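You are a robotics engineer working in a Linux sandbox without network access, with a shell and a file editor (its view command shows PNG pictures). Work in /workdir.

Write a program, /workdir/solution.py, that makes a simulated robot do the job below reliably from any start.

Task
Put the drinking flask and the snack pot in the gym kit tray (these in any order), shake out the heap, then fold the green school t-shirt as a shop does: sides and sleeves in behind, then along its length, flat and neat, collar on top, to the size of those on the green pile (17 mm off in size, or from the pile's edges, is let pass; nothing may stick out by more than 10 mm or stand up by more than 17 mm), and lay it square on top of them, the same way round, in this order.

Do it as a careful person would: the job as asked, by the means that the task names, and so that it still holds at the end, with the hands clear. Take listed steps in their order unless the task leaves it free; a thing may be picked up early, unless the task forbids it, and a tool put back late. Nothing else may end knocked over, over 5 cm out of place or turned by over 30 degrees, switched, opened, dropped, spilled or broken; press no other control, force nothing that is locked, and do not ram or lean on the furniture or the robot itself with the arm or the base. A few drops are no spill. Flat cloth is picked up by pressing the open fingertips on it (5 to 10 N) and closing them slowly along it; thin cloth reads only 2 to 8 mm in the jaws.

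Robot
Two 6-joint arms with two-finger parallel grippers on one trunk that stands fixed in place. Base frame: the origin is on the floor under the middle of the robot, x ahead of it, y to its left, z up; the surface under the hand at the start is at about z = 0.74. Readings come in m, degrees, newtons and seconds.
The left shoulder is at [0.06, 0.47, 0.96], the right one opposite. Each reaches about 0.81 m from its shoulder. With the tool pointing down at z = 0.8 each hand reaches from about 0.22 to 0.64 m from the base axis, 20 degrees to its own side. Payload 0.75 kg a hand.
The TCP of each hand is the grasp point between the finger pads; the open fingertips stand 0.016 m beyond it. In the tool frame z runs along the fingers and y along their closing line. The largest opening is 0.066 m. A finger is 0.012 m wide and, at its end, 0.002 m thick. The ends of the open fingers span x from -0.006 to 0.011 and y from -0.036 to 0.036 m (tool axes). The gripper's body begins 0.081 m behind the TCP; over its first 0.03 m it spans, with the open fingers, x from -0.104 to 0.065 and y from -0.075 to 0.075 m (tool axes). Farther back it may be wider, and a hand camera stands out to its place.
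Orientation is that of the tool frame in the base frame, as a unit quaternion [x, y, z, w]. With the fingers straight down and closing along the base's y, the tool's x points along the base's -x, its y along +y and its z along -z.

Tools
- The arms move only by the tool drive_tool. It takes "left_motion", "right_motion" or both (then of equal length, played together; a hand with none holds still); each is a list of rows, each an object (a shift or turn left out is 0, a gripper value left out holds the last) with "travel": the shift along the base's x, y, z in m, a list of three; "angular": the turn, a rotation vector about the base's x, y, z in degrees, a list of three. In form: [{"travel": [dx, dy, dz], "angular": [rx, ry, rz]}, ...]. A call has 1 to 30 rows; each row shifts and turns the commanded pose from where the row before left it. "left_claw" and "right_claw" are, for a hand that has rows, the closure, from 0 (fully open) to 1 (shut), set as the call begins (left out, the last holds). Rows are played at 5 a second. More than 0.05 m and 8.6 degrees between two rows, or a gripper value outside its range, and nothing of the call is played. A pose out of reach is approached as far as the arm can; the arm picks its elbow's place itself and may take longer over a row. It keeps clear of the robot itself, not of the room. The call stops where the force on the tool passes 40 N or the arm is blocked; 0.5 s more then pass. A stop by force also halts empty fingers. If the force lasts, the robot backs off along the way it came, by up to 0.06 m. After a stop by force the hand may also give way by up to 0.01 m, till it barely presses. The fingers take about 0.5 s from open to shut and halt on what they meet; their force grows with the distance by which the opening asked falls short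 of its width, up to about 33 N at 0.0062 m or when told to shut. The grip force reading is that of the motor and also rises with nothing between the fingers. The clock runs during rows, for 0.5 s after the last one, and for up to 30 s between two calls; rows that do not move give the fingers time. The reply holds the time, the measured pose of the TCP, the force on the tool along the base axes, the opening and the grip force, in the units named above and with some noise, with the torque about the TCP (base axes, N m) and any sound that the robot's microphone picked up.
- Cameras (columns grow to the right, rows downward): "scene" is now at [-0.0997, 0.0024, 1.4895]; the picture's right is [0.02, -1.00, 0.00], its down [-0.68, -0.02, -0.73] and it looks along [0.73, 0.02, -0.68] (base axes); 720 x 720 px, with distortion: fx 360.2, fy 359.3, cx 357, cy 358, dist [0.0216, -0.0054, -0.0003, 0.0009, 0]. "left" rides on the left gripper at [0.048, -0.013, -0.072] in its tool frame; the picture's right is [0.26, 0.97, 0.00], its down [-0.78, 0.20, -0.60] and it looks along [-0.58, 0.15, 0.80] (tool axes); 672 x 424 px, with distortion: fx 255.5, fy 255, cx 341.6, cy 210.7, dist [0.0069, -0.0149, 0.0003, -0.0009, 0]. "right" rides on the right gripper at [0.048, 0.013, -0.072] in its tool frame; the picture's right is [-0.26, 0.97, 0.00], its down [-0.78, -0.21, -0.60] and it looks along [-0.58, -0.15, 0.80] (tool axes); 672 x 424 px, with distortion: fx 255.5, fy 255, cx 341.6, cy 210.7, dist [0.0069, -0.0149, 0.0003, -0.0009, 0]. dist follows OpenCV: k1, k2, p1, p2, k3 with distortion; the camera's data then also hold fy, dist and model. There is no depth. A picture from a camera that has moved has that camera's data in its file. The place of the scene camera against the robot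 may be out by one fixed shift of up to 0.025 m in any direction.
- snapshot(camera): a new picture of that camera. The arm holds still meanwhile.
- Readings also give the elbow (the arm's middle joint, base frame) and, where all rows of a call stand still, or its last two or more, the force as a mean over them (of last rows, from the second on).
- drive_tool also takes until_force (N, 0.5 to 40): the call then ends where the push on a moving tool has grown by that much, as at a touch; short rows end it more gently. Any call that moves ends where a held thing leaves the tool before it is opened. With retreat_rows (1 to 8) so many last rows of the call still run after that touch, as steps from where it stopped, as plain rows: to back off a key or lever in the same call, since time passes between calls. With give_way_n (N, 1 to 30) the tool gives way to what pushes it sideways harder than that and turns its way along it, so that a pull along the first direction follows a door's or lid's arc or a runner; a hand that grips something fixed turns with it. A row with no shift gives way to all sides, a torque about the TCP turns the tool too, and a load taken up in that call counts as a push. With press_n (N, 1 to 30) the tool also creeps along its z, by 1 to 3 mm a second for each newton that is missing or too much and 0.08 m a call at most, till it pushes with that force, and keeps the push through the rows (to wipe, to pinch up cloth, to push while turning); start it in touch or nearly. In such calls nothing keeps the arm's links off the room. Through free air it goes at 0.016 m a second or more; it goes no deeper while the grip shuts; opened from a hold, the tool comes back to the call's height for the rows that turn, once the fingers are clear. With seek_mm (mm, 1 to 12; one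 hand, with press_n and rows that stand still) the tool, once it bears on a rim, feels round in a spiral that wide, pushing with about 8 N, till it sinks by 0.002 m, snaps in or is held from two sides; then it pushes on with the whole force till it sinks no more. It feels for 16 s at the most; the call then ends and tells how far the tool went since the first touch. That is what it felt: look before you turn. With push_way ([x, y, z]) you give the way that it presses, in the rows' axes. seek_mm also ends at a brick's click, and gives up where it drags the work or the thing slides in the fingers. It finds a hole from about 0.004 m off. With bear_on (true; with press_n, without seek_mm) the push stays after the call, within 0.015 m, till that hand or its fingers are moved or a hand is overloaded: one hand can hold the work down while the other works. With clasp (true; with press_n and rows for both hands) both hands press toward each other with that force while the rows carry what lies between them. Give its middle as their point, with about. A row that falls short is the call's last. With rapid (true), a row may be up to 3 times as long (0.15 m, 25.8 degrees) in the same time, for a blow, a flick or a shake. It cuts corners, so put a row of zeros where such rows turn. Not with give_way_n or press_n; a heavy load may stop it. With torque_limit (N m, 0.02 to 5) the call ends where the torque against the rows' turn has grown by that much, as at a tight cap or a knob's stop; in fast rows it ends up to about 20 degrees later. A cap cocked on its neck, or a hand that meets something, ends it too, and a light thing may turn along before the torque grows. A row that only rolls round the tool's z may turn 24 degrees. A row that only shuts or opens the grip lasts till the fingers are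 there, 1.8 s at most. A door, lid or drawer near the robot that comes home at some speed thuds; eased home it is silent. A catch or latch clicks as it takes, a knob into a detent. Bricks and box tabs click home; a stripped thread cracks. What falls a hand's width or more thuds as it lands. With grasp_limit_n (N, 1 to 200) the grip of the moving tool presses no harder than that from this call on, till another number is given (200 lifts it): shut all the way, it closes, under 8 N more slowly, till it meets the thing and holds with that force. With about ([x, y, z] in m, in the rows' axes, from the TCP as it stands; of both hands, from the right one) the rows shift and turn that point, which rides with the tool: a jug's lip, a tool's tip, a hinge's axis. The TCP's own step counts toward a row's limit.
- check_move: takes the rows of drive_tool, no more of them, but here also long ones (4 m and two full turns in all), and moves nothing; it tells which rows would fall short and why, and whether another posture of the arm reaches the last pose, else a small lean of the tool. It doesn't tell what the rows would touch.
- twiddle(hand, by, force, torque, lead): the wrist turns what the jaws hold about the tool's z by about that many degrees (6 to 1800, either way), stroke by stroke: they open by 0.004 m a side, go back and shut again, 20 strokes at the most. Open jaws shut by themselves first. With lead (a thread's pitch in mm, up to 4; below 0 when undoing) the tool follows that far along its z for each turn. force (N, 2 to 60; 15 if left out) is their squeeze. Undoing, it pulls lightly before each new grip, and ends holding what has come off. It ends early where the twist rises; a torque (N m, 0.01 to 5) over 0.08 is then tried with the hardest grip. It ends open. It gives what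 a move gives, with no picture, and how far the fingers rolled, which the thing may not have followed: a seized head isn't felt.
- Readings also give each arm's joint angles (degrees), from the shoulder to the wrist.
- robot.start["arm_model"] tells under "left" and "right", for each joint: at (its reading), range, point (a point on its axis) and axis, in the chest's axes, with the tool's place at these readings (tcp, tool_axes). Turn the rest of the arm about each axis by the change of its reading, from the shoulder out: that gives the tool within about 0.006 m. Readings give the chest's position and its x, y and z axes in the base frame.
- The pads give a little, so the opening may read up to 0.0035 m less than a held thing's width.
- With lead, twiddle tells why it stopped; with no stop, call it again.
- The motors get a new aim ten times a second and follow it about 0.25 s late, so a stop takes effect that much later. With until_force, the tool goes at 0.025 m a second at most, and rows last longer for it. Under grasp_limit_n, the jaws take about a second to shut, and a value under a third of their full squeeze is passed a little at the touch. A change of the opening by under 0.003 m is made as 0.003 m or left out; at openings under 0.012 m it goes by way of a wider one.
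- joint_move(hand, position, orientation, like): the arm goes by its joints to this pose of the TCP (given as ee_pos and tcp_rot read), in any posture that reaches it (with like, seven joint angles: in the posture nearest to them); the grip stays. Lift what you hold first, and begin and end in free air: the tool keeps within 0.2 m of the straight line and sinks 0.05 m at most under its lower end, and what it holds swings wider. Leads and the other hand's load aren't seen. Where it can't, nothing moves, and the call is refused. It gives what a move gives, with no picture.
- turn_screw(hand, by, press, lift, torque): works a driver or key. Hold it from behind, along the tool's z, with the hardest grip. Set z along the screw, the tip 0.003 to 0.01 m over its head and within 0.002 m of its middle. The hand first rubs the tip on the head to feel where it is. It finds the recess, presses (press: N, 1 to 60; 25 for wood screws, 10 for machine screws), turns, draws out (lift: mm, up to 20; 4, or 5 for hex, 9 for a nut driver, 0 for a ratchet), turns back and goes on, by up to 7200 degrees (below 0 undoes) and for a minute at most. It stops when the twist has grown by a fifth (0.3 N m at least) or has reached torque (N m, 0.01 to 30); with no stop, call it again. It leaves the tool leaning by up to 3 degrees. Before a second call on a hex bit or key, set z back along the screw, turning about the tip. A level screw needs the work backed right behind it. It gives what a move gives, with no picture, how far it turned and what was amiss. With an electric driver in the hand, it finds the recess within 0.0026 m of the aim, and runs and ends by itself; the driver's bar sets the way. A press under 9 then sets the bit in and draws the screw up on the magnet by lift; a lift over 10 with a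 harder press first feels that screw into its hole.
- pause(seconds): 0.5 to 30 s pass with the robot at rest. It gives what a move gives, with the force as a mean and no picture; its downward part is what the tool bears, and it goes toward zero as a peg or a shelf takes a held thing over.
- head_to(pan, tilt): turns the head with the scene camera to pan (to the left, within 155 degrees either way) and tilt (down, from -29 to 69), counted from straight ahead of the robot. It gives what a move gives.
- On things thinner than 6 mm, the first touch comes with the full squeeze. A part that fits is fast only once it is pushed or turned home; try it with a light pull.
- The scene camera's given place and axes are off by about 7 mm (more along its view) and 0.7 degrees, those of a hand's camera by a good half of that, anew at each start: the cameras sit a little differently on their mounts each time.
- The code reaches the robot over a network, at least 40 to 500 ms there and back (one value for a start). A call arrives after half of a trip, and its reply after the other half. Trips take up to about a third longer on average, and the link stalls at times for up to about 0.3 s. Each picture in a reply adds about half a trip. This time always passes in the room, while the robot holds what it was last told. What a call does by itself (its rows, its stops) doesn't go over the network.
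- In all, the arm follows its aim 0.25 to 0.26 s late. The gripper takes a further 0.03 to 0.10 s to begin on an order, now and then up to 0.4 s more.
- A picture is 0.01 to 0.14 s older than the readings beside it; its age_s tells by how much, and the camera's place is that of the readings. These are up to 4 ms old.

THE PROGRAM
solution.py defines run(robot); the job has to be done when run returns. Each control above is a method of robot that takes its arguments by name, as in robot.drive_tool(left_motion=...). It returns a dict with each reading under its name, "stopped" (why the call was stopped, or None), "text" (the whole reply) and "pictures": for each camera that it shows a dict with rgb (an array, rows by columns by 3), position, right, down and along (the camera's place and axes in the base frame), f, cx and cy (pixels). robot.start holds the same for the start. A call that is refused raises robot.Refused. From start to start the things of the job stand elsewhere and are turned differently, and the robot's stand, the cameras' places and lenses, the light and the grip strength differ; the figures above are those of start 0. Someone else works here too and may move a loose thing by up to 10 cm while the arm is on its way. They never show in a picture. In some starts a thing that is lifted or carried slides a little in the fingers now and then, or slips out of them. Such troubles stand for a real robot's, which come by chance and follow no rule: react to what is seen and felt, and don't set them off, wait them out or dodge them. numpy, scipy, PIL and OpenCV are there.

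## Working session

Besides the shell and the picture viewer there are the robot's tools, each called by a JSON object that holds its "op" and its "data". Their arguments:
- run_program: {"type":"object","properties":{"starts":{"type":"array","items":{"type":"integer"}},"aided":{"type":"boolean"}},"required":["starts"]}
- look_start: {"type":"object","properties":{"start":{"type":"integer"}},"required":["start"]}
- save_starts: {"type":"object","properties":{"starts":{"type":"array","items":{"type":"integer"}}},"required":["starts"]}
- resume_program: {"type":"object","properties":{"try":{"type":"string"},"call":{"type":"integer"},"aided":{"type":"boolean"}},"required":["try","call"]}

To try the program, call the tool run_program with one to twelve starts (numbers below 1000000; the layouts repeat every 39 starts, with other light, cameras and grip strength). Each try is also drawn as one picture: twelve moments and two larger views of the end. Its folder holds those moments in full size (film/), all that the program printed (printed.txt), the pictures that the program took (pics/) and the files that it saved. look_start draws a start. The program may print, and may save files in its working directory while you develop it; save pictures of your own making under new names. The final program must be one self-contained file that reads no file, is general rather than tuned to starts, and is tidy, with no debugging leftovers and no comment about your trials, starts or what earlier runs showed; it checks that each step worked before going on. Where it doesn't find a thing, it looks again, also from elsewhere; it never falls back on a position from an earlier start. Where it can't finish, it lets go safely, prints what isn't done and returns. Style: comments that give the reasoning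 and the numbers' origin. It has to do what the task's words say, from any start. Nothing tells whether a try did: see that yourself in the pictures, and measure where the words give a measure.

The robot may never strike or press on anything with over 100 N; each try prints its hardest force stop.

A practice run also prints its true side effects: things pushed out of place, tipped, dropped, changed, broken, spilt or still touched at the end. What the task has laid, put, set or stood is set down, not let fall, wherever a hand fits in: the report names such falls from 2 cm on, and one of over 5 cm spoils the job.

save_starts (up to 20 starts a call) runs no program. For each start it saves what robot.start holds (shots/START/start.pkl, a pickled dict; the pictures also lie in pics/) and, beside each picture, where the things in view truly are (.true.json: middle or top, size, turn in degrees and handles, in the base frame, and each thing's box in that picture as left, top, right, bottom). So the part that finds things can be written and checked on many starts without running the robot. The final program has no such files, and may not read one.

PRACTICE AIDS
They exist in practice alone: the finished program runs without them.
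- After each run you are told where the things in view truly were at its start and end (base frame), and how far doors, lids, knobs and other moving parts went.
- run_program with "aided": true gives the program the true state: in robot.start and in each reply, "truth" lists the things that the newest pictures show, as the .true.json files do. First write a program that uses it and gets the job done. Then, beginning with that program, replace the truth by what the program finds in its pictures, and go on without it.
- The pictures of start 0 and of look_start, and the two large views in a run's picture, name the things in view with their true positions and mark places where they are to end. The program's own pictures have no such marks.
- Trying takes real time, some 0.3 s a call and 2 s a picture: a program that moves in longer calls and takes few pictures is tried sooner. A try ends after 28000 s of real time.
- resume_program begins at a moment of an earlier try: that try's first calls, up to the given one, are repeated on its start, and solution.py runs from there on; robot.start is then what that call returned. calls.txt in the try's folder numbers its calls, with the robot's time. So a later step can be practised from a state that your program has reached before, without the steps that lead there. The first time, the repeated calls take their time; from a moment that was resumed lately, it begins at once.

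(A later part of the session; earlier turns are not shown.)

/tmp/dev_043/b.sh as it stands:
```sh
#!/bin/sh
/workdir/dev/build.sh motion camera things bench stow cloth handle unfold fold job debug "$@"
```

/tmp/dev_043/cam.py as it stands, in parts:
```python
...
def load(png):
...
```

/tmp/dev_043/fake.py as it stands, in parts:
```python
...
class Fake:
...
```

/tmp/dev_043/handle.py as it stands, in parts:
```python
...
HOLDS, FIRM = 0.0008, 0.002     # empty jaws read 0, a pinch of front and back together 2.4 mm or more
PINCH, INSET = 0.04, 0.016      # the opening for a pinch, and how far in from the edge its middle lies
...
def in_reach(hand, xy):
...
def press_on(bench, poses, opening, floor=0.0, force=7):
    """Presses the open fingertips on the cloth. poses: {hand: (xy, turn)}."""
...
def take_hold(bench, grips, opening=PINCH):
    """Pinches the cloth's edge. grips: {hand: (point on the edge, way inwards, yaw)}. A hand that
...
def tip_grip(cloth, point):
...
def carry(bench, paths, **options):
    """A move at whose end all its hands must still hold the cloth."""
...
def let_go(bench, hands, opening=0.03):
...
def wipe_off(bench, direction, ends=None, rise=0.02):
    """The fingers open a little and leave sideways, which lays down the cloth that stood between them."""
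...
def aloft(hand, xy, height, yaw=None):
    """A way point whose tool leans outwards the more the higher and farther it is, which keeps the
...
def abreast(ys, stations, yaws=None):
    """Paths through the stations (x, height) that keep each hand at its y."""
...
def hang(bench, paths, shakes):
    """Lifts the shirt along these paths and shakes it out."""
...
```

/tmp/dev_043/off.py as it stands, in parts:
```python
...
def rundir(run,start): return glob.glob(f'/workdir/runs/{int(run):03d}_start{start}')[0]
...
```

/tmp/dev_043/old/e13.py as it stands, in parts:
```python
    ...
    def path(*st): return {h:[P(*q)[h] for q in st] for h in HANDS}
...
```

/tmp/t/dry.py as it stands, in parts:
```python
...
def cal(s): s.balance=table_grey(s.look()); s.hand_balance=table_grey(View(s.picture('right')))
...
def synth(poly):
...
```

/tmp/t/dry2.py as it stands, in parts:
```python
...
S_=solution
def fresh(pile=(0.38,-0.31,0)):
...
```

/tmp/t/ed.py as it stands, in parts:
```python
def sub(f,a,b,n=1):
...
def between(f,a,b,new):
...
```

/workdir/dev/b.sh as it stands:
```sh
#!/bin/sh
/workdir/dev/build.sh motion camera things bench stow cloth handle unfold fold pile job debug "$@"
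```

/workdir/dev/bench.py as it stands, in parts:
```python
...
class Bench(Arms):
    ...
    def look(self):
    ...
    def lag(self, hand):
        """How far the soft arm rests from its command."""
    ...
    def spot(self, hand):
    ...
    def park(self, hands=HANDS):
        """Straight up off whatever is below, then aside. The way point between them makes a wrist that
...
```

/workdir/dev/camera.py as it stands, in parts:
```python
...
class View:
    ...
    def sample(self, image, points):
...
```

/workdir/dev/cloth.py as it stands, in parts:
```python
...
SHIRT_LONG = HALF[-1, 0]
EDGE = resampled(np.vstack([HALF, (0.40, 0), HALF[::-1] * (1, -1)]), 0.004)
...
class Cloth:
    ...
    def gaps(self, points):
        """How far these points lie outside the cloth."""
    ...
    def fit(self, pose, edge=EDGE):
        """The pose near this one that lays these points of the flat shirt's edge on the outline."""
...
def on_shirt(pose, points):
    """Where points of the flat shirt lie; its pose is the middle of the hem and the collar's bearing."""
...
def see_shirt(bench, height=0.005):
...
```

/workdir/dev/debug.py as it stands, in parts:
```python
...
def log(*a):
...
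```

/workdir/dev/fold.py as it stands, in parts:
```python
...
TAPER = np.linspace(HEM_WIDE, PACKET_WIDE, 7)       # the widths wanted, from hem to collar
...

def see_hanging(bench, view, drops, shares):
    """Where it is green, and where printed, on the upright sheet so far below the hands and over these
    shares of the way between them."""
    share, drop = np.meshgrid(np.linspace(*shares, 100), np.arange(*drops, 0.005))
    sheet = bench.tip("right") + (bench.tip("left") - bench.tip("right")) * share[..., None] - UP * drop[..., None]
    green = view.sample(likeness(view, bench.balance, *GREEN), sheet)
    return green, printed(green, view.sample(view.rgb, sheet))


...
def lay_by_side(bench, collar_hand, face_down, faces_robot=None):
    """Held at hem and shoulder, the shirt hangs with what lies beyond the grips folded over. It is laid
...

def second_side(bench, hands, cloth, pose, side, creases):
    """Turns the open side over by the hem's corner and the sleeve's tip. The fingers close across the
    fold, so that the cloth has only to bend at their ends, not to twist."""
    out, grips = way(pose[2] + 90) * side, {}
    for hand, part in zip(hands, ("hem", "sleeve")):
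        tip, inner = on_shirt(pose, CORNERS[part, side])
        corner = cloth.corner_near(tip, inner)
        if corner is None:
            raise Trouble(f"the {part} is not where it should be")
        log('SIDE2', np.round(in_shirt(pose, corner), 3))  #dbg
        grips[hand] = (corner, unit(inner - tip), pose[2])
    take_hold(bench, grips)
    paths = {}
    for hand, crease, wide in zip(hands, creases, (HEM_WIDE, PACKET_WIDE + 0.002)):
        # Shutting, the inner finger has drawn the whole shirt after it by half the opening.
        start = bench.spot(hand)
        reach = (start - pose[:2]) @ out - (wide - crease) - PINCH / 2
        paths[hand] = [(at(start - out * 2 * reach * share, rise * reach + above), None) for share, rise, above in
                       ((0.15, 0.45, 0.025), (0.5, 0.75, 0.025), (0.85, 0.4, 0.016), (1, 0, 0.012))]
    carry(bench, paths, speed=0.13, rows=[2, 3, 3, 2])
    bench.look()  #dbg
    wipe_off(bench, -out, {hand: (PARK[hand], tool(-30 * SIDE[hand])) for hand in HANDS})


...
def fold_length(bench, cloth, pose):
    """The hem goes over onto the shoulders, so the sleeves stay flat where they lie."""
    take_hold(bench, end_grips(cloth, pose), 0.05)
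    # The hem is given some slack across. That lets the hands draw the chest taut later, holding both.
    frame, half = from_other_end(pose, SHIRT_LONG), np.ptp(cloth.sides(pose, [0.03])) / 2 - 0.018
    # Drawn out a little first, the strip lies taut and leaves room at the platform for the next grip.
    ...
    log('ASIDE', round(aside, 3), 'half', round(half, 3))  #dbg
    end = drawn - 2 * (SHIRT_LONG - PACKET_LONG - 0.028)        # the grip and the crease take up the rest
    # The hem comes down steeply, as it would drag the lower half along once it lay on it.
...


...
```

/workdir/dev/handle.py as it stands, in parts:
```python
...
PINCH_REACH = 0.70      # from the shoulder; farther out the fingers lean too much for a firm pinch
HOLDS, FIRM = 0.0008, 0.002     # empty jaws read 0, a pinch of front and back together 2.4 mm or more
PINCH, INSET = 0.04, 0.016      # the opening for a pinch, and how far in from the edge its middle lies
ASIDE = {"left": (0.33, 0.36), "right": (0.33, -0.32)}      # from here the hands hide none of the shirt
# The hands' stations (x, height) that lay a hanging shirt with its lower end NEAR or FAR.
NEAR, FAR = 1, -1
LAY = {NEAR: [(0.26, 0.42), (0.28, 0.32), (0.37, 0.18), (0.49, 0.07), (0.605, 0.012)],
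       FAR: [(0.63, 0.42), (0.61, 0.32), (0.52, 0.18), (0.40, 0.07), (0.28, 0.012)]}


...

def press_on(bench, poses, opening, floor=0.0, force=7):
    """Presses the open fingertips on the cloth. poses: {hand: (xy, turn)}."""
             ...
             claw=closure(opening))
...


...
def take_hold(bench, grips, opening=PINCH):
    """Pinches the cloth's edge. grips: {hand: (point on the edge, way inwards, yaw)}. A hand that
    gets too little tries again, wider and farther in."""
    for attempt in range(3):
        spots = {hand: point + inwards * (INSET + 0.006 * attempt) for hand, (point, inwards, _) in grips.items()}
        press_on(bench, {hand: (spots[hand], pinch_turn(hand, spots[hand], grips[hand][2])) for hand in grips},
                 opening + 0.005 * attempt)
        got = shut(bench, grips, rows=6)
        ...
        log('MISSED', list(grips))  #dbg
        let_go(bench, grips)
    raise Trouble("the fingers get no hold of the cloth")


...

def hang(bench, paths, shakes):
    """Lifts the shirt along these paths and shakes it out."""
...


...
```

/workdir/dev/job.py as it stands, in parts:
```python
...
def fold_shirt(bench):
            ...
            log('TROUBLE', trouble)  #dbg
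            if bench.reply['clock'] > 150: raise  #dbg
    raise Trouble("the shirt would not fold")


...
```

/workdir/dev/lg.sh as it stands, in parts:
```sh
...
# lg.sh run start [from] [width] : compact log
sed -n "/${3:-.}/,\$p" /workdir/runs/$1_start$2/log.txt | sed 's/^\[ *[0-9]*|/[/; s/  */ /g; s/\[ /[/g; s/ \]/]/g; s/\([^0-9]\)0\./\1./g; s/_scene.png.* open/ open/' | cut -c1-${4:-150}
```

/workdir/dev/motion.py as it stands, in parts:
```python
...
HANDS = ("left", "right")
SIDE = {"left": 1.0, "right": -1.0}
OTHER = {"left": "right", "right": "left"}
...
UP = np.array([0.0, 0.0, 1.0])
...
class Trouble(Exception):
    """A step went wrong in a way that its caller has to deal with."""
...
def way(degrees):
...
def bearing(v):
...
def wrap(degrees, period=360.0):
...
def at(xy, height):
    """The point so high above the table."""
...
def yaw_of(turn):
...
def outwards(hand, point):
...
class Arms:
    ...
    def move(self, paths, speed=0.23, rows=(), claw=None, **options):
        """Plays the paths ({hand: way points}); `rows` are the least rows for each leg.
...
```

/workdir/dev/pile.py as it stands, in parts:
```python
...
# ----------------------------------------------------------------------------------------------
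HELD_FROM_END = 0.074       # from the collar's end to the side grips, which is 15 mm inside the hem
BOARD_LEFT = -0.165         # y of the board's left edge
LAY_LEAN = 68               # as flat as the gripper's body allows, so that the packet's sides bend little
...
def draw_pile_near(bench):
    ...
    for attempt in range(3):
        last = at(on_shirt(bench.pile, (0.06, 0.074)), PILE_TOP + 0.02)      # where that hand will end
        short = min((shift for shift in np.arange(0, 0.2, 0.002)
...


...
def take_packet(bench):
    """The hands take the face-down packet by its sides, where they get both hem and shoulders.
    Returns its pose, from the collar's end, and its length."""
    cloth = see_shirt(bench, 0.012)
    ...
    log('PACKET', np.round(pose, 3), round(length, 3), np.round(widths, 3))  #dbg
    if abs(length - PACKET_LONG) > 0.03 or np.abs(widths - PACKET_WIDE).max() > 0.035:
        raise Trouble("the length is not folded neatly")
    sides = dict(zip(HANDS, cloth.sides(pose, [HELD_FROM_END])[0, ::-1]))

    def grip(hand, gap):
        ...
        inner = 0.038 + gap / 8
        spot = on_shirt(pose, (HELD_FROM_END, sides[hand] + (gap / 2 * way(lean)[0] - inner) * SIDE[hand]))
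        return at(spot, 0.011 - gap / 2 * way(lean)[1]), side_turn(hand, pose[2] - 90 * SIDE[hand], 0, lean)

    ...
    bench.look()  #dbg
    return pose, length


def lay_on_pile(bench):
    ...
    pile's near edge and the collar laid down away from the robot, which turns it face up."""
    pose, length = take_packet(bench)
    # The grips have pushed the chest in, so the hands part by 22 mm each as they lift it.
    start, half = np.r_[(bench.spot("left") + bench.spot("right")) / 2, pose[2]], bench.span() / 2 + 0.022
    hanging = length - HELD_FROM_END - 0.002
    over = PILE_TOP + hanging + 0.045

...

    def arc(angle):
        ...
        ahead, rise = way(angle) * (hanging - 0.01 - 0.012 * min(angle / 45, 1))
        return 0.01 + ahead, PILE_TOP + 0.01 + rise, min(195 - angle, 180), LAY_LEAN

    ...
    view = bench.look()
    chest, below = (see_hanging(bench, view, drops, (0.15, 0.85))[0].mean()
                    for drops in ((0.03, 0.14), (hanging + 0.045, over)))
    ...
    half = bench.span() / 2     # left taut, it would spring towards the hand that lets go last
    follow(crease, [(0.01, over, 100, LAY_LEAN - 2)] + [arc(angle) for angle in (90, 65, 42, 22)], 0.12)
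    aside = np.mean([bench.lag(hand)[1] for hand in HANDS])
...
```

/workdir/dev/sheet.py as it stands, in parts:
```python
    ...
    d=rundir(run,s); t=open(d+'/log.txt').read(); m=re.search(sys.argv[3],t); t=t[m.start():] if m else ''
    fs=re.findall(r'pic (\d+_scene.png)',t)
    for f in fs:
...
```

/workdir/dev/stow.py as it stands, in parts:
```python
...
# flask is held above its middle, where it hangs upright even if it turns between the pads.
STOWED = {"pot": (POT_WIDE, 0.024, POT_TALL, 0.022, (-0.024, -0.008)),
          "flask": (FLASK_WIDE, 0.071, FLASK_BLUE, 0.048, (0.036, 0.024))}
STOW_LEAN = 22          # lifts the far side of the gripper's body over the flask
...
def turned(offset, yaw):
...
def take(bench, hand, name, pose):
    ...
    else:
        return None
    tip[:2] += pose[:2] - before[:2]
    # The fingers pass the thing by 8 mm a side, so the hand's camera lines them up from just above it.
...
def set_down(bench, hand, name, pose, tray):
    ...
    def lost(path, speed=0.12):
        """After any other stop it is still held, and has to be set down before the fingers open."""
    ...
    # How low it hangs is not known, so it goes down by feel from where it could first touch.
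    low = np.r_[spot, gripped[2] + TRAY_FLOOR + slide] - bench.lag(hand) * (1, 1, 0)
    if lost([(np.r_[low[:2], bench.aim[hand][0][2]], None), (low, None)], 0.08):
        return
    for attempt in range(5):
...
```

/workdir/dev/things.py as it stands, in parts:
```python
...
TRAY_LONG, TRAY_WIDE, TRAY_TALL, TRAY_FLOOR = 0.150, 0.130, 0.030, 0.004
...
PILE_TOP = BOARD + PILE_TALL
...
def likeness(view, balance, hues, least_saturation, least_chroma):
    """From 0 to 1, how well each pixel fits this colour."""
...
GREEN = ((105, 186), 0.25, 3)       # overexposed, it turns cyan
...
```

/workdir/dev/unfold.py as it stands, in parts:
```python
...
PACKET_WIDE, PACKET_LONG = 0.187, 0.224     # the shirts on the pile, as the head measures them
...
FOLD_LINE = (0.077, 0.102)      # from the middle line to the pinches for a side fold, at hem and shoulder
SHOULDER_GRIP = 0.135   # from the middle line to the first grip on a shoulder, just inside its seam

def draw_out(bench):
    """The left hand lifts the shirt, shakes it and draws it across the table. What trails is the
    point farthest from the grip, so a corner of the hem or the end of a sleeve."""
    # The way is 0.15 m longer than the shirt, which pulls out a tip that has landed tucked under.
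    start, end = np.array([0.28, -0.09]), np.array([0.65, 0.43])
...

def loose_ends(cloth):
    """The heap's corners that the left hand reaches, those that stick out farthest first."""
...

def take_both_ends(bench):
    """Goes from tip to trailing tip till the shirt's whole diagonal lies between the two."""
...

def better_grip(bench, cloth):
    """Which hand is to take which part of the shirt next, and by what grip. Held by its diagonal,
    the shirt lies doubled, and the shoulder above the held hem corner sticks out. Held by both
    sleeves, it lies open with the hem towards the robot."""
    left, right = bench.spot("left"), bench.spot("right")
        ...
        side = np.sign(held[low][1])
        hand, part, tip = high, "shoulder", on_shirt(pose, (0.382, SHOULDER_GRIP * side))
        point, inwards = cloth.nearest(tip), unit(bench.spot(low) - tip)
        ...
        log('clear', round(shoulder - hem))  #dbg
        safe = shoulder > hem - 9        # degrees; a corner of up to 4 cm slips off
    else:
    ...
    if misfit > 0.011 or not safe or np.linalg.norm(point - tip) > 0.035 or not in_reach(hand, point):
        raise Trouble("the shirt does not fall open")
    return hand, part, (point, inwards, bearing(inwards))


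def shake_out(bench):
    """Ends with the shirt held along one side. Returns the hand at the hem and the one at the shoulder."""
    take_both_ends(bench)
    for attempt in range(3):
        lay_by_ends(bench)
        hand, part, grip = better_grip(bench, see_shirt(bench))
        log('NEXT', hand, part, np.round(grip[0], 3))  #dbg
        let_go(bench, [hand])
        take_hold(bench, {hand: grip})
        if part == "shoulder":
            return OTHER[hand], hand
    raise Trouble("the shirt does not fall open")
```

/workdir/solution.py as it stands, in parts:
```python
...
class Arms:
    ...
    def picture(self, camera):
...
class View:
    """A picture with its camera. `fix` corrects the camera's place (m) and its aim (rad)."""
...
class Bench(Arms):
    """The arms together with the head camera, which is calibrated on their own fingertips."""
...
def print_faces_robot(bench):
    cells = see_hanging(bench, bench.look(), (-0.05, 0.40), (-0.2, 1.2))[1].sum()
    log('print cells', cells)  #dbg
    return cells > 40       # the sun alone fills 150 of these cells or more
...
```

View /tmp/p.png

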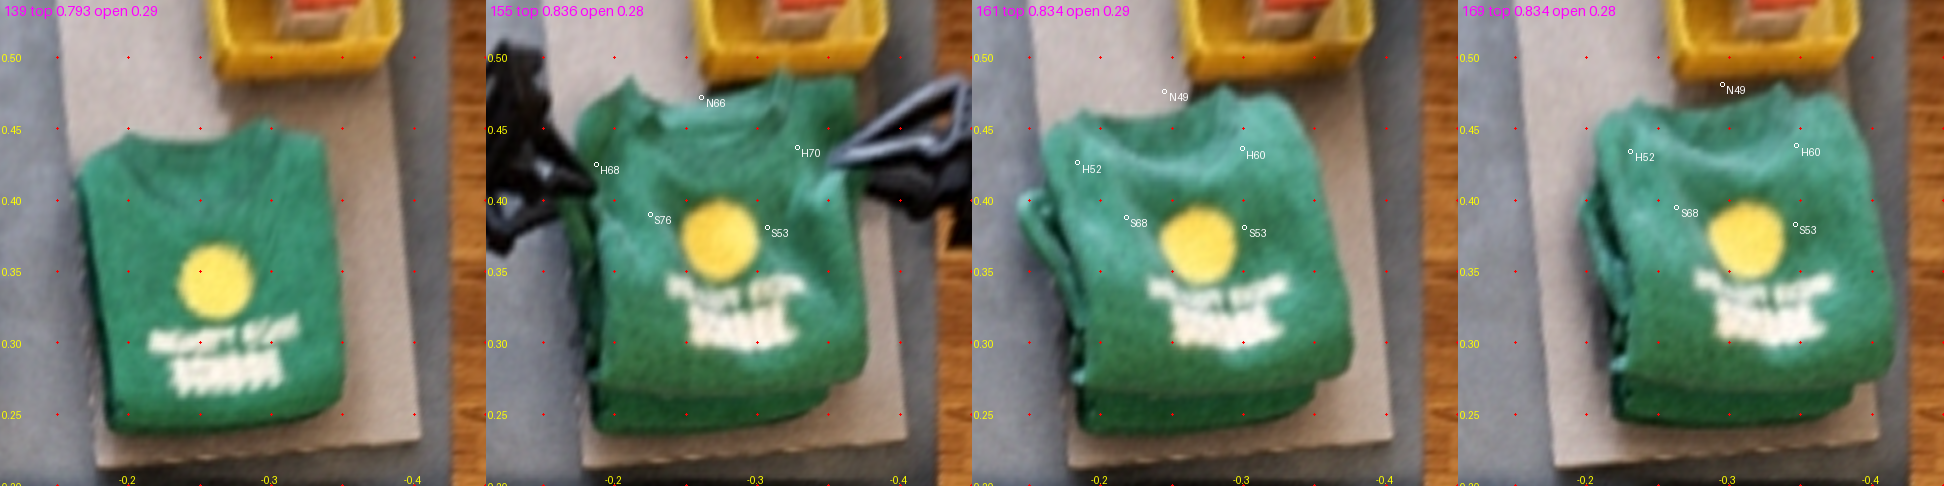

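```bash
cp -r /workdir/dev /tmp/dev_045; cd /workdir/dev; cat /tmp/t/ed.py; python3 - <<'E'
exec(open('/tmp/t/ed.py').read())
# --- tray
sub('stow.py','(-0.024, -0.008)','(-0.028, -0.013)')
sub('stow.py','(0.036, 0.024)','(0.039, 0.029)')
sub('stow.py','''    low = np.r_[spot, gripped[2] + TRAY_FLOOR + slide] - bench.lag(hand) * (1, 1, 0)
    if lost([(np.r_[low[:2], bench.aim[hand][0][2]], None), (low, None)], 0.08):
''','''    if lost([(np.r_[spot, gripped[2] + TRAY_FLOOR + slide], None)], 0.08):
''')
# --- pinch
sub('handle.py','HOLDS, FIRM = 0.0008, 0.002     # empty jaws read 0, a pinch of front and back together 2.4 mm or more',
 'HOLDS, FIRM = 0.0008, 0.0015    # empty jaws read 0, a pinch of front and back together 1.9 mm or more')
sub('handle.py','def press_on(bench, poses, opening, floor=0.0, force=7):','def press_on(bench, poses, opening, floor, force):')
sub('handle.py','''    gets too little tries again, wider and farther in."""''','''    gets too little tries again: wider, harder and a little farther in."""''')
sub('handle.py','(INSET + 0.006 * attempt)','(INSET + 0.004 * attempt)')
sub('handle.py','''                 opening + 0.005 * attempt)''','''                 opening + 0.005 * attempt, 0, 5.5 + attempt)''')
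sub('handle.py','''        let_go(bench, grips)
    raise''','''        bench.move({hand: [(bench.tip(hand) + UP * 0.02, None)] for hand in grips})     # pressed down, fingers jam
        let_go(bench, grips)
    raise''')
between('handle.py','def hang(bench, paths, shakes):',None,'''def lift(bench, paths):
    carry(bench, {hand: [(bench.aim[hand][0] + UP * 0.09, None)] + path for hand, path in paths.items()})


def shake(bench, ends, times=1):
    """Jerks the hanging shirt down and up again, to the way points {hand: end}."""
    carry(bench, {hand: [(tip - UP * 0.1, turn), (None, None), (tip, None), (None, None)] * times
                  for hand, (tip, turn) in ends.items()}, speed=0.7, rapid=True)


def see_hanging(bench, drops, shares, view=None):
    """How green it is on the upright sheet so far below the hands, over these shares of the way between them."""
    view = view or bench.look()
    share, drop = np.meshgrid(np.linspace(*shares, 50), np.arange(*drops, 0.005))
    sheet = bench.tip("right") + (bench.tip("left") - bench.tip("right")) * share[..., None] - UP * drop[..., None]
    return view.sample(likeness(view, bench.balance, *GREEN), sheet)


def hang_taut(bench, right_y, yaws=None):
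    """Both hands lift the shirt and shake it out. The pull is far too small to be felt, so they part
    by the slack that the sag of its upper edge shows. Returns the y of each hand."""
    ys = {"right": right_y, "left": right_y + bench.span() + 0.01}
    lift(bench, abreast(ys, [HANG], yaws))
    for attempt in range(4):
        shake(bench, {hand: path[0] for hand, path in abreast(ys, [HANG], yaws).items()})
        cloth = ndimage.uniform_filter(see_hanging(bench, (0, 0.22), (0.3, 0.7)), 5) > 0.55
        sag, span = np.percentile(cloth.argmax(0), 70) * 0.005, ys["left"] - right_y
        log('SAG', round(sag, 3), 'span', round(span, 3))  #dbg
        if sag < 0.025 or span > WIDEST - 0.005:
            break
        ys["left"] += min(2.4 * sag ** 2 / span + 0.005, 0.06, WIDEST - span)     # a sagging rope's slack
    return ys


def spread(bench, paths):
    """Swings the hanging shirt out, so that its lower end lands first, and draws it flat."""
    carry(bench, paths, speed=0.7, rows=[2, 2, 2, 3, 4], rapid=True)
''')
sub('handle.py','''# The hands' stations (x, height) that lay a hanging shirt with its lower end NEAR or FAR.
NEAR, FAR = 1, -1
LAY = {NEAR: [(0.26, 0.42), (0.28, 0.32), (0.37, 0.18), (0.49, 0.07), (0.605, 0.012)],
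       FAR: [(0.63, 0.42), (0.61, 0.32), (0.52, 0.18), (0.40, 0.07), (0.28, 0.012)]}
''','''WIDEST = 0.495          # between two grips: the shirt's diagonal, less what the fingers take
# The hands' stations (x, height) that hang the shirt up, and that lay it with its lower end near or far.
HANG = (0.42, 0.46)
LAY_NEAR = [(0.26, 0.42), (0.28, 0.32), (0.37, 0.18), (0.49, 0.07), (0.605, 0.012)]
LAY_FAR = [(0.63, 0.42), (0.61, 0.32), (0.52, 0.18), (0.40, 0.07), (0.28, 0.012)]
''')
# --- unfold
between('unfold.py','    # The way is 0.15 m longer','def loose_ends','''    # The way is 0.1 m longer than the shirt, which pulls out a tip that has landed tucked under.
    start, end = np.array([0.28, -0.09]), np.array([0.62, 0.39])

    def over(share, height):
        return aloft("left", start + (end - start) * share, height)

    lift(bench, {"left": [over(0.2, 0.56)]})
    shake(bench, {"left": over(0.2, 0.56)}, times=2)
    carry(bench, {"left": [over(0, 0.53), over(0.15, 0.42), over(0.6, 0.14), over(1, 0.025)]}, speed=0.3)


''')
between('unfold.py','def take_both_ends','def better_grip','''def take_both_ends(bench, cloth, tips):
    """The left hand draws the shirt out by the first of these tips, and the right one takes what trails."""
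    # From a corner, the shirt trails by 0.48 m, or by down to 0.38 m if its end stays curled.
    for enough in (0.375, 0.34, 0.32, 0.30):
        tips = [point for point in tips if in_reach("left", point)]
        if not tips:
            raise Trouble("the shirt is out of reach")
        log('ONE', np.round(tips[0], 3))  #dbg
        take_hold(bench, {"left": tip_grip(cloth, tips[0])})
        draw_out(bench)
        cloth = see_shirt(bench)
        tips = cloth.tips(bench.spot("left"))
        lengths = np.linalg.norm(tips - bench.spot("left"), axis=1)
        log('strip', np.round(tips[:3], 3).tolist(), np.round(lengths[:3], 3))  #dbg
        ends = [point for point in tips[lengths > enough] if in_reach("right", point)]
        if ends:
            return take_hold(bench, {"right": tip_grip(cloth, ends[0])})
        let_go(bench, ["left"])
    raise Trouble("the heap does not come apart")


def lay_by_ends(bench):
    """Held by two points, the shirt is shaken and laid away from the robot, so that what hung lowest
    lies where both hands reach it."""
    paths = abreast(hang_taut(bench, -0.14), LAY_NEAR)
    paths["left"][-1][0][1] -= 0.025    # slack, or it would spring away when one hand lets go
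    spread(bench, paths)


''')
sub('unfold.py','''    """Which hand is to take which part of the shirt next, and by what grip. Held by its diagonal,
    the shirt lies doubled, and the shoulder above the held hem corner sticks out. Held by both
    sleeves, it lies open with the hem towards the robot."""''','''    """Which hand is to take which part of the shirt next, and by what grip; None if the outline makes
    no sense. Held by its diagonal, the shirt lies doubled, and the shoulder above the held hem corner
    sticks out. Held by both sleeves, it lies open with the hem towards the robot."""''')
sub('unfold.py',"safe = shoulder > hem - 9        # degrees; a corner of up to 4 cm slips off","safe = shoulder > hem - 18      # degrees; the fit is good to 10, and a corner of 4 cm slips off")
sub('unfold.py','''        raise Trouble("the shirt does not fall open")
    return hand, part''','''        return None
    return hand, part''')
between('unfold.py','def shake_out',None,'''def shake_out(bench):
    """Ends with the shirt held along one side. Returns the hand at the hem and the one at the shoulder."""
    cloth = see_shirt(bench, 0.012)
    take_both_ends(bench, cloth, loose_ends(cloth))
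    for attempt in range(7):
        lay_by_ends(bench)
        cloth = see_shirt(bench)
        better = better_grip(bench, cloth)
        if better is None:
            # Whatever the hands hold, the part that hung lowest is a true corner to start from.
            lowest = cloth.tips((bench.spot("left") + bench.spot("right")) / 2 + (0.3, 0))
            log('AGAIN')  #dbg
            let_go(bench, HANDS)
            bench.park(["right"])
            take_both_ends(bench, cloth, lowest)
            continue
        hand, part, grip = better
        log('NEXT', hand, part, np.round(grip[0], 3))  #dbg
        let_go(bench, [hand])
        take_hold(bench, {hand: grip})
        if part == "shoulder":
            return OTHER[hand], hand
    raise Trouble("the shirt does not fall open")


''')
# --- first side
between('fold.py','def see_hanging','def second_side','''def lay_by_side(bench, collar_hand):
    """Held at hem and shoulder, the shirt hangs with what lies beyond the grips folded over. It is laid
    towards the robot, as its lower end sticks out the way the fingers lean and would else land in a pleat."""
    swing = 90 - bearing(bench.spot("left") - bench.spot("right"))      # the fingers turn with the fold
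    out = {"right": outwards("right", (0.45, -0.095)), "left": outwards("left", (0.45, 0.26))}
    yaws = {hand: out[hand] + np.clip(wrap(yaw_of(bench.wish[hand]) + swing - out[hand]), -100, 100) for hand in HANDS}
    paths = abreast(hang_taut(bench, -0.095, yaws), LAY_FAR, yaws)
    for hand in HANDS:
        paths[hand][-1][0][1] -= SIDE[hand] * 0.004
    if collar_hand == "right":      # laid askew, the far sleeve comes within its reach
        for (tip, _), shift in zip(paths["left"][2:], (0.02, 0.045, 0.06)):
            tip[:2] += (shift, -shift / 12)
    spread(bench, paths)


def first_side(bench, hem_hand, collar_hand):
    """Each time it is taken by its far side and laid again, the shirt turns over. Lifted face up by a fold
    line, it lets that side and its sleeve drop behind it, and ends face down with them on top. Returns its
    picture, its pose, its open side and how far the crease is from the middle line at hem and sleeve."""
    side, held = -SIDE[collar_hand], BY_EDGE
    for attempt in range(6):
        lay_by_side(bench, collar_hand)
        hem, yaw = bench.spot(hem_hand), bearing(bench.spot(collar_hand) - bench.spot(hem_hand))
        wipe_off(bench, np.array([-1.0, 0.0]))
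        cloth, edge = see_shirt(bench), EDGE[EDGE[:, 1] * side > -0.06]
        pose = cloth.fit(np.r_[hem + turned((-0.015, held[0] * side), yaw), yaw], edge)
        astray = np.mean(np.abs(cloth.gaps(on_shirt(pose, edge))) > 0.012)
        crease = (cloth.sides(pose, np.linspace(0.03, 0.36, 7)) * -side).max(1)
        face_down = len(cloth.print) < 60       # the print fills 1400 cells, but a sleeve may hide most of it
        log('FLAT', face_down, np.round(pose, 3).tolist(), 'astray', round(astray, 2), 'crease', np.round(crease, 3), 'print', len(cloth.print))  #dbg
        # The second side makes up for this one's error, but the collar has to stay near the middle.
        if face_down and astray < 0.2 and np.all(np.abs(crease - TAPER / 2) < np.linspace(0.028, 0.018, 7)):
            return cloth, pose, side, (crease[0], np.median(crease[4:]))
        held, grips = BY_EDGE if face_down else FOLD_LINE, {}
        for hand, end, aside, sense in zip((hem_hand, collar_hand), (0.0, 0.39), held, (1, -1)):
            inwards = way(pose[2]) * sense
            line = on_shirt(pose, (end, aside * side)) + np.arange(-0.04, 0.045, 0.001)[:, None] * inwards
            first = np.argmax(cloth.gaps(line) < 0)
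            if astray > 0.45 or first == 0:
                raise Trouble("the shirt does not lie flat")
            grips[hand] = (line[first], inwards, bearing(inwards))
        take_hold(bench, grips)
    raise Trouble("the first side does not fold")


''')
sub('unfold.py','''SHOULDER_GRIP = 0.135   # from the middle line to the first grip on a shoulder, just inside its seam''',
'''BY_EDGE = (0.135, 0.135)        # the same for pinches just inside the hem's corner and the shoulder's seam''')
sub('unfold.py','(0.382, SHOULDER_GRIP * side)','(0.382, BY_EDGE[1] * side)')
sub('fold.py','SHIRT_LONG - PACKET_LONG - 0.028','SHIRT_LONG - PACKET_LONG - 0.025')
# --- pile
sub('pile.py','''HELD_FROM_END = 0.074       # from the collar's end to the side grips, which is 15 mm inside the hem
''','')
sub('pile.py','''last = at(on_shirt(bench.pile, (0.06, 0.074)), PILE_TOP + 0.02)      # where that hand will end''','''last = at(on_shirt(bench.pile, (0.062, 0.056)), PILE_TOP + 0.03)      # where that hand may have to end''')
sub('pile.py','''    Returns its pose, from the collar's end, and its length."""''','''    Returns its pose, from the collar's end, its length and how far from that end it is held."""''')
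sub('pile.py','''    if abs(length - PACKET_LONG) > 0.03 or''','''    if abs(length - PACKET_LONG - 0.008) > 0.025 or''')
sub('pile.py','''    sides = dict(zip(HANDS, cloth.sides(pose, [HELD_FROM_END])[0, ::-1]))''','''    held = np.clip(2 * length - SHIRT_LONG + 0.03, 0.074, 0.092)    # a centimetre or more inside the hem
    sides = dict(zip(HANDS, cloth.sides(pose, [held])[0, ::-1]))''')
sub('pile.py','(HELD_FROM_END, sides[hand]','(held, sides[hand]')
sub('pile.py','''    return pose, length
''','''    return pose, length, held
''')
sub('pile.py','pose, length = take_packet(bench)','pose, length, held = take_packet(bench)')
sub('pile.py','length - HELD_FROM_END - 0.002','length - held - 0.002')
sub('pile.py','return 0.01 + ahead, PILE_TOP','return 0.01 - angle * 1e-4 + ahead, PILE_TOP')
sub('pile.py','[(0.01, over, 100, LAY_LEAN - 2)]','[(0, over, 100, LAY_LEAN - 2)]')
sub('pile.py','see_hanging(bench, view, drops, (0.15, 0.85))[0].mean()','see_hanging(bench, drops, (0.15, 0.85), view).mean()')
E
grep -n "SHOULDER_GRIP\|NEAR\b\|FAR\b\|hang(\|HELD_FROM\|press_on(" *.py | grep -v "^lib0\|^e1"; sh b.sh m1; cat /tmp/t/replay.py; cat /tmp/t/dry2.py; cat fake.py
```

```text
def sub(f,a,b,n=1):
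    f='/workdir/dev/'+f; s=open(f).read(); assert s.count(a)>=1,(f,a); open(f,'w').write(s.replace(a,b) if n==0 else s.replace(a,b,n))
def between(f,a,b,new):
    f='/workdir/dev/'+f; s=open(f).read(); i=s.index(a); j=s.index(b,i) if b else len(s); open(f,'w').write(s[:i]+new+s[j:])
camera.py:41:        return cv2.remap(image, pixels[..., 0], pixels[..., 1], cv2.INTER_LINEAR)
debug.py:80:            press_on(b,{'right':(on_shirt(b.pile,(ahead,aside)),tool(0,0))},0.066,PILE_TOP+0.03,6)
fold.py:17:    paths = abreast(hang_taut(bench, -0.095, yaws), LAY_FAR, yaws)
handle.py:14:LAY_NEAR = [(0.26, 0.42), (0.28, 0.32), (0.37, 0.18), (0.49, 0.07), (0.605, 0.012)]
handle.py:15:LAY_FAR = [(0.63, 0.42), (0.61, 0.32), (0.52, 0.18), (0.40, 0.07), (0.28, 0.012)]
handle.py:36:def press_on(bench, poses, opening, floor, force):
handle.py:60:        press_on(bench, {hand: (spots[hand], pinch_turn(hand, spots[hand], grips[hand][2])) for hand in grips},
job.py:29:    press_on(bench, {"right": (spot, pinch_turn("right", spot, outwards("right", spot)))}, 0.05, floor, 5)
pile.py:84:    press_on(bench, {hand: grip(hand, widest) for hand in HANDS}, widest, 0.008, 4)
unfold.py:58:    paths = abreast(hang_taut(bench, -0.14), LAY_NEAR)
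import sys; sys.path[:0]=['/workdir/dev','/workdir']; sys.dont_write_bytecode=True
import solution,fake,pickle,os,off
from solution import *
d=off.rundir(sys.argv[1],sys.argv[2]); os.chdir('/tmp/t'); os.makedirs('pics',exist_ok=True)
P=pickle.load(open(d+'/pics.pkl','rb'))
class R(fake.Fake):
    i=0
    def snapshot(s,camera):
        while camera not in P[s.i]['file']: s.i+=1
        p=P[s.i]; s.i+=1; print('   PIC',p['file'])
        s.r=dict(p['reply']); B[0].reply=s.r
        for h in HANDS: B[0].aim[h]=(p['aim'][h][0],Rotation.from_quat(p['aim'][h][1])); B[0].wish[h]=Rotation.from_quat(p['wish'][h]) if 'wish' in p else B[0].aim[h][1]
        return dict(pictures={camera:off.picture(d+'/pics/'+p['file'])})
B=[None]; _i=Bench.__init__
def init(s,r): _i(s,r); B[0]=s
Bench.__init__=init
solution._LOG=open('/tmp/t/dry.log','w')
r=R(int(sys.argv[2])); b=Bench(r)
b.fix,b.offset,b.balance,b.hand_balance=off.cal(d)[:4]; b.pile=pickle.load(open(d+'/pile.pkl','rb'))
r.i=[i for i,p in enumerate(P) if p['file'].startswith(sys.argv[3])][0]
solution.log=lambda *a:print(*a) if not str(a[0]).startswith(('[','  pic')) else None
b.park()
hands=shake_out(b)
second_side(b, hands, *first_side(b, *hands))
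fold_length(b, *turn_strip(b, hands[1]))
exec(open('/tmp/t/dry.py').read())
import itertools, time, traceback
S_=solution
def fresh(pile=(0.38,-0.31,0)):
    F=fake.Fake(); b=Bench(F); b.calibrate(); b.park(); b.pile=np.array(pile,float); return b
def rect(pose,L,W): return on_shirt(np.array(pose,float),[(0,W/2),(L,W/2),(L,-W/2),(0,-W/2)])
def attempt(name,f):
    t=time.time()
    try: r=f(); print('ok ',name,r if r is not None else '','%.0fs'%(time.time()-t))
    except Trouble as e: print('TRB',name,e, [x.name for x in traceback.extract_tb(e.__traceback__)][1:6])
    except Exception as e: print('ERR',name); traceback.print_exc()
def endgame(pile,packet=(0.50,0.0,180)):
    b=fresh(pile); state={'p':np.array(pile,float)}
    S_.see_shirt=lambda bench,h=0: synth(rect(packet,0.232,0.195))
    pp=S_._pp if hasattr(S_,'_pp') else S_.push_pile; S_._pp=pp
    def push(bench,aside): pp(bench,aside); state['p']=state['p']+np.r_[way(state['p'][2]+90)*aside,0]
    S_.push_pile=push
    b.find=lambda *a,**k: state['p'].copy()
    S_.locate=lambda *a:(state['p'].copy(),0.8)
    S_.see_hanging=lambda bench,v,drops,sh:(np.array([0.6 if drops[0]<0.1 else 0]),None)
    S_.see_pile=lambda bench:(None,state['p'][:2].copy())
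    c0=b.reply['clock']
    draw_pile_near(b); d=b.pile_drawn; lay_on_pile(b); push_pile_back(b)
    return 'drawn %.3f left %.3f  t=%.0f'%(d,b.pile_drawn,b.reply['clock']-c0)
if __name__=='__main__':
    for x,y,yaw in [(0.38,-0.31,0),(0.392,-0.332,6),(0.392,-0.332,-5),(0.367,-0.295,6),(0.367,-0.332,-5),(0.367,-0.295,-5),(0.392,-0.295,6),(0.40,-0.40,0),(0.45,-0.3,0),(0.33,-0.25,10)]:
        attempt((x,y,yaw),lambda:endgame((x,y,yaw)))
    for pk in [(0.47,0.03,172),(0.47,-0.03,188),(0.53,0.03,188),(0.53,-0.03,172)]:
        attempt(pk,lambda:endgame((0.38,-0.31,0),pk))
"""kinematic stand-in, to catch refusals and reach errors before spending simulator time"""
import numpy as np, pickle
from scipy.spatial.transform import Rotation as Ro
class Fake:
    class Refused(Exception): pass
    def __init__(s,start=0,pic=None):
        s.start=pickle.load(open(f'/workdir/shots/{start}/start.pkl','rb')); s.r=dict(s.start); s.pic=pic; s.n=0
    def _r(s): s.r=dict(s.r); s.r['text']=''; s.n+=1; return s.r
    def head_to(s,**k): return s._r()
    def pause(s,**k): return s._r()
    def snapshot(s,camera): return dict(pictures={camera:s.pic or s.start['pictures'][camera]})
    def drive_tool(s,**k):
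        f=3 if k.get('rapid') else 1; s.r=dict(s.r)
        for h in ('left','right'):
            if h+'_motion' not in k: continue
            m=k[h+'_motion']; assert 1<=len(m)<=30
            p=np.array(s.r[h+'_ee_pos']); R=Ro.from_quat(s.r[h+'_tcp_rot'])
            for row in m:
                assert np.linalg.norm(row['travel'])<=0.05*f and np.linalg.norm(row['angular'])<=8.6*f,row
                p=p+row['travel']; R=Ro.from_rotvec(row['angular'],degrees=True)*R
            s.r[h+'_ee_pos']=list(p); s.r[h+'_tcp_rot']=list(R.as_quat())
            if h+'_claw' in k: s.r[h+'_width']=max(0.066*(1-k[h+'_claw']),0.003)
        s.r['clock']+=len(m)*0.2+0.8
        return s._r()
```

```bash
cd /workdir/dev; cat /tmp/t/dry.py; cat > /tmp/t/sag.py <<'E'
import sys; sys.path[:0]=['/workdir/dev','/workdir']; sys.dont_write_bytecode=True
import solution,fake,pickle,os,off,re
from solution import *
for r,s in ((45,42),(45,58),(45,12),(44,43)):
    d=off.rundir(r,s); L=open(d+'/log.txt').read().split('print cells')[0]
    n=re.findall(r'pic (\d+_scene.png)',L)[-1]
    p=[p for p in pickle.load(open(d+'/pics.pkl','rb')) if p['file']==n][0]
    b=Bench(fake.Fake()); b.reply=p['reply']; b.fix,b.offset,b.balance=off.cal(d)[:3]
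    v=View(off.picture(d+'/pics/'+n),b.fix)
    cloth = ndimage.uniform_filter(see_hanging(b, (0, 0.22), (0.3, 0.7),v), 5) > 0.55
    print(r,s,cloth.argmax(0)[::4]*5, np.percentile(cloth.argmax(0), 70) * 0.005, b.span())
E
python3 /tmp/t/sag.py
```

```text
import sys; sys.path[:0]=['/workdir/dev','/workdir']; sys.dont_write_bytecode=True
import solution,fake,cam,pickle
from solution import *
solution._LOG=open('/tmp/t/dry.log','w')
def cal(s): s.balance=table_grey(s.look()); s.hand_balance=table_grey(View(s.picture('right')))
solution.Bench.calibrate=cal
F=fake.Fake(); b=Bench(F); b.calibrate(); b.park()
def synth(poly):
    c=Cloth.__new__(Cloth); m=np.zeros(PLAN.shape[:2],np.uint8); cv2.fillPoly(m,[np.round(to_plan(poly))[:,::-1].astype(np.int32)],1)
    c.mask=m>0; c.points=PLAN[c.mask]; c.middle=c.points.mean(0); c.area=c.mask.sum()*CELL**2
    c.outside=(ndimage.distance_transform_edt(~c.mask)-ndimage.distance_transform_edt(c.mask))*CELL
    o=max(cv2.findContours(m,cv2.RETR_EXTERNAL,cv2.CHAIN_APPROX_NONE)[0],key=len); c.outline=resampled(from_plan(o[:,0,::-1]),CELL); return c
def S(poly): return lambda h=0: synth(poly)
45 42 [30 25 25 25 25 20 20 20 20 20 20 15 15] 0.025 0.2797949052444051
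45 58 [0 0 0 0 0 0 0 0 0 0 0 0 0] 0.0 0.343625265480507
45 12 [0 0 0 0 0 0 0 0 0 0 0 0 0] 0.0 0.344959607969887
44 43 [0 0 0 0 0 0 0 0 0 0 0 0 0] 0.0 0.35345923297180415
```

```bash
cd /workdir/dev; python3 - <<'E'
exec(open('/tmp/t/ed.py').read())
sub('handle.py','if sag < 0.025 or','if sag < 0.018 or')
sub('job.py',"> 150: raise","> 230: raise")
E
sh b.sh m1; sed -i 's/S_.see_hanging=lambda bench,v,drops,sh:(np.array(\[0.6 if drops\[0\]<0.1 else 0\]),None)/S_.see_hanging=lambda bench,drops,sh,v=None:np.array([0.6 if drops[0]<0.1 else 0])/' /tmp/t/dry2.py
cat > /tmp/t/dry5.py <<'E'
exec(open('/tmp/t/dry2.py').read().split("if __name__")[0])
def sides(collar,first_down):
    b=fresh(); hem=OTHER[collar]; side=-SIDE[collar]; st=dict(down=not first_down,held=BY_EDGE,n=0)
    S_.see_hanging=lambda *a: np.ones((44,50))
    # start as after the diagonal lay
    g={collar:(np.array([0.33,0.07 if collar=='left' else 0.14]),way(-30*SIDE[collar]),-30*SIDE[collar]),hem:(np.array([0.6,-0.14 if hem=='right' else 0.34]),way(180),outwards(hem,(0.6,-0.14 if hem=='right' else 0.34)))}
    take_hold(b,g)
    wo=S_._wo if hasattr(S_,'_wo') else S_.wipe_off; S_._wo=wo
    def wipe(bench,*a,**k):
        st['hem'],st['col']=bench.spot(hem),bench.spot(collar); wo(bench,*a,**k)
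    S_.wipe_off=wipe
    def see(bench,h=0):
        st['down']=not st['down']; h0,h1=st['held']
        pts=np.array([(0.016,-side*h0),(0.375,-side*h1)])
        yaw=bearing(st['col']-st['hem'])-bearing(pts[1]-pts[0]); pose=np.r_[st['hem']-turned(pts[0],yaw),yaw]
        e=EDGE.copy(); lim=h0+(h1-h0)*e[:,0]/0.38-0.005; e[:,1]=np.where(e[:,1]*-side>lim,-side*lim,e[:,1])
        c=synth(on_shirt(pose,e)); c.print=np.zeros((0 if st['down'] else 1400,2)); st['held']=BY_EDGE if st['down'] else FOLD_LINE; st['n']+=1
        print('   lay',np.round(pose,3),'span',round(np.linalg.norm(st['col']-st['hem']),3)); return c
    S_.see_shirt=see
    r=first_side(b,hem,collar); second_side(b,(hem,collar),*r); return st['n'],round(b.reply['clock'])
for c in HANDS:
    for d in (False,True): attempt((c,d),lambda:sides(c,d))
def ends(sag):
    b=fresh(); S_.wipe_off=S_._wo
    def sh(*a):
        g=np.ones((44,50)); g[:int(sag/0.005)]=0; return g
    S_.see_hanging=sh
    take_hold(b,{'left':(np.array([0.4,0.24]),way(-90),-90)}); draw_out(b)
    take_hold(b,{'right':(np.array([0.42,0.1]),way(55),55)}); lay_by_ends(b); sp=b.span()
    let_go(b,HANDS); b.park(['right']); take_hold(b,{'left':(np.array([0.27,-0.08]),way(30),30)}); draw_out(b)
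    return sp
for s in (0,0.1): attempt(s,lambda:ends(s))
E
python3 /tmp/t/dry5.py; python3 /tmp/t/dry2.py
```

```text
Traceback (most recent call last):
  File "/tmp/t/dry5.py", line 1, in <module>
    exec(open('/tmp/t/dry2.py').read().split("if __name__")[0])
    ~~~~^^^^^^^^^^^^^^^^^^^^^^^^^^^^^^^^^^^^^^^^^^^^^^^^^^^^^^^
  File "<string>", line 1, in <module>
  File "<string>", line 7, in <module>
  File "<string>", line 5, in cal
  File "/workdir/solution.py", line 440, in look
    return View(self.picture("scene"), self.fix)
                ~~~~~~~~~~~~^^^^^^^^^
  File "/workdir/solution.py", line 1526, in _lpic
    f=sorted(x for x in os.listdir('pics') if x.endswith(camera+'.png'))
                        ~~~~~~~~~~^^^^^^^^
FileNotFoundError: [Errno 2] No such file or directory: 'pics'
Traceback (most recent call last):
  File "/tmp/t/dry2.py", line 1, in <module>
    exec(open('/tmp/t/dry.py').read())
    ~~~~^^^^^^^^^^^^^^^^^^^^^^^^^^^^^^
  File "<string>", line 7, in <module>
  File "<string>", line 5, in cal
  File "/workdir/solution.py", line 440, in look
    return View(self.picture("scene"), self.fix)
                ~~~~~~~~~~~~^^^^^^^^^
  File "/workdir/solution.py", line 1526, in _lpic
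    f=sorted(x for x in os.listdir('pics') if x.endswith(camera+'.png'))
                        ~~~~~~~~~~^^^^^^^^
FileNotFoundError: [Errno 2] No such file or directory: 'pics'
```

```bash
cd /tmp/t; mkdir -p pics; python3 /tmp/t/dry5.py; python3 /tmp/t/dry2.py; ls /workdir/dev
```

```text
   lay [ 0.415 -0.107 90.   ] span 0.316
   lay [ 0.356 -0.112 86.016] span 0.369
ok  ('left', False) (2, 60) 0s
   lay [ 0.415 -0.107 90.   ] span 0.316
   lay [ 0.415 -0.107 90.   ] span 0.351
   lay [ 0.356 -0.112 86.016] span 0.369
ok  ('left', True) (3, 81) 0s
   lay [   0.476    0.203 -101.148] span 0.31
   lay [  0.418   0.282 -95.38 ] span 0.369
ok  ('right', False) (2, 62) 0s
   lay [   0.476    0.203 -101.148] span 0.31
   lay [  0.476   0.249 -99.81 ] span 0.352
   lay [  0.418   0.281 -95.406] span 0.368
ok  ('right', True) (3, 83) 0s
ok  0 0.32127872343690067 0s
ok  0.1 0.47 0s
ok  (0.38, -0.31, 0) drawn 0.070 left 0.000  t=65 0s
ok  (0.392, -0.332, 6) drawn 0.090 left 0.000  t=66 0s
ok  (0.392, -0.332, -5) drawn 0.118 left 0.000  t=78 0s
ok  (0.367, -0.295, 6) drawn 0.036 left 0.000  t=64 0s
ok  (0.367, -0.332, -5) drawn 0.092 left 0.000  t=66 0s
ok  (0.367, -0.295, -5) drawn 0.054 left 0.000  t=64 0s
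ok  (0.392, -0.295, 6) drawn 0.052 left 0.000  t=64 0s
ok  (0.4, -0.4, 0) drawn 0.176 left 0.000  t=68 0s
ok  (0.45, -0.3, 0) drawn 0.120 left 0.000  t=67 0s
ok  (0.33, -0.25, 10) drawn 0.000 left 0.000  t=36 0s
ok  (0.47, 0.03, 172) drawn 0.070 left 0.000  t=66 0s
ok  (0.47, -0.03, 188) drawn 0.070 left 0.000  t=65 0s
ok  (0.53, 0.03, 188) drawn 0.070 left 0.000  t=66 0s
ok  (0.53, -0.03, 172) drawn 0.070 left 0.000  t=65 0s
b.sh
bench.py
build.sh
cam.py
camera.py
cloth.py
debug.py
e1.py
fake.py
fold.py
handle.py
job.py
lg.sh
lib0.py
m1.py
mont.py
motion.py
off.py
old
pile.py
sheet.py
stow.py
t_cal.py
t_col.py
t_th.py
things.py
unfold.py
```

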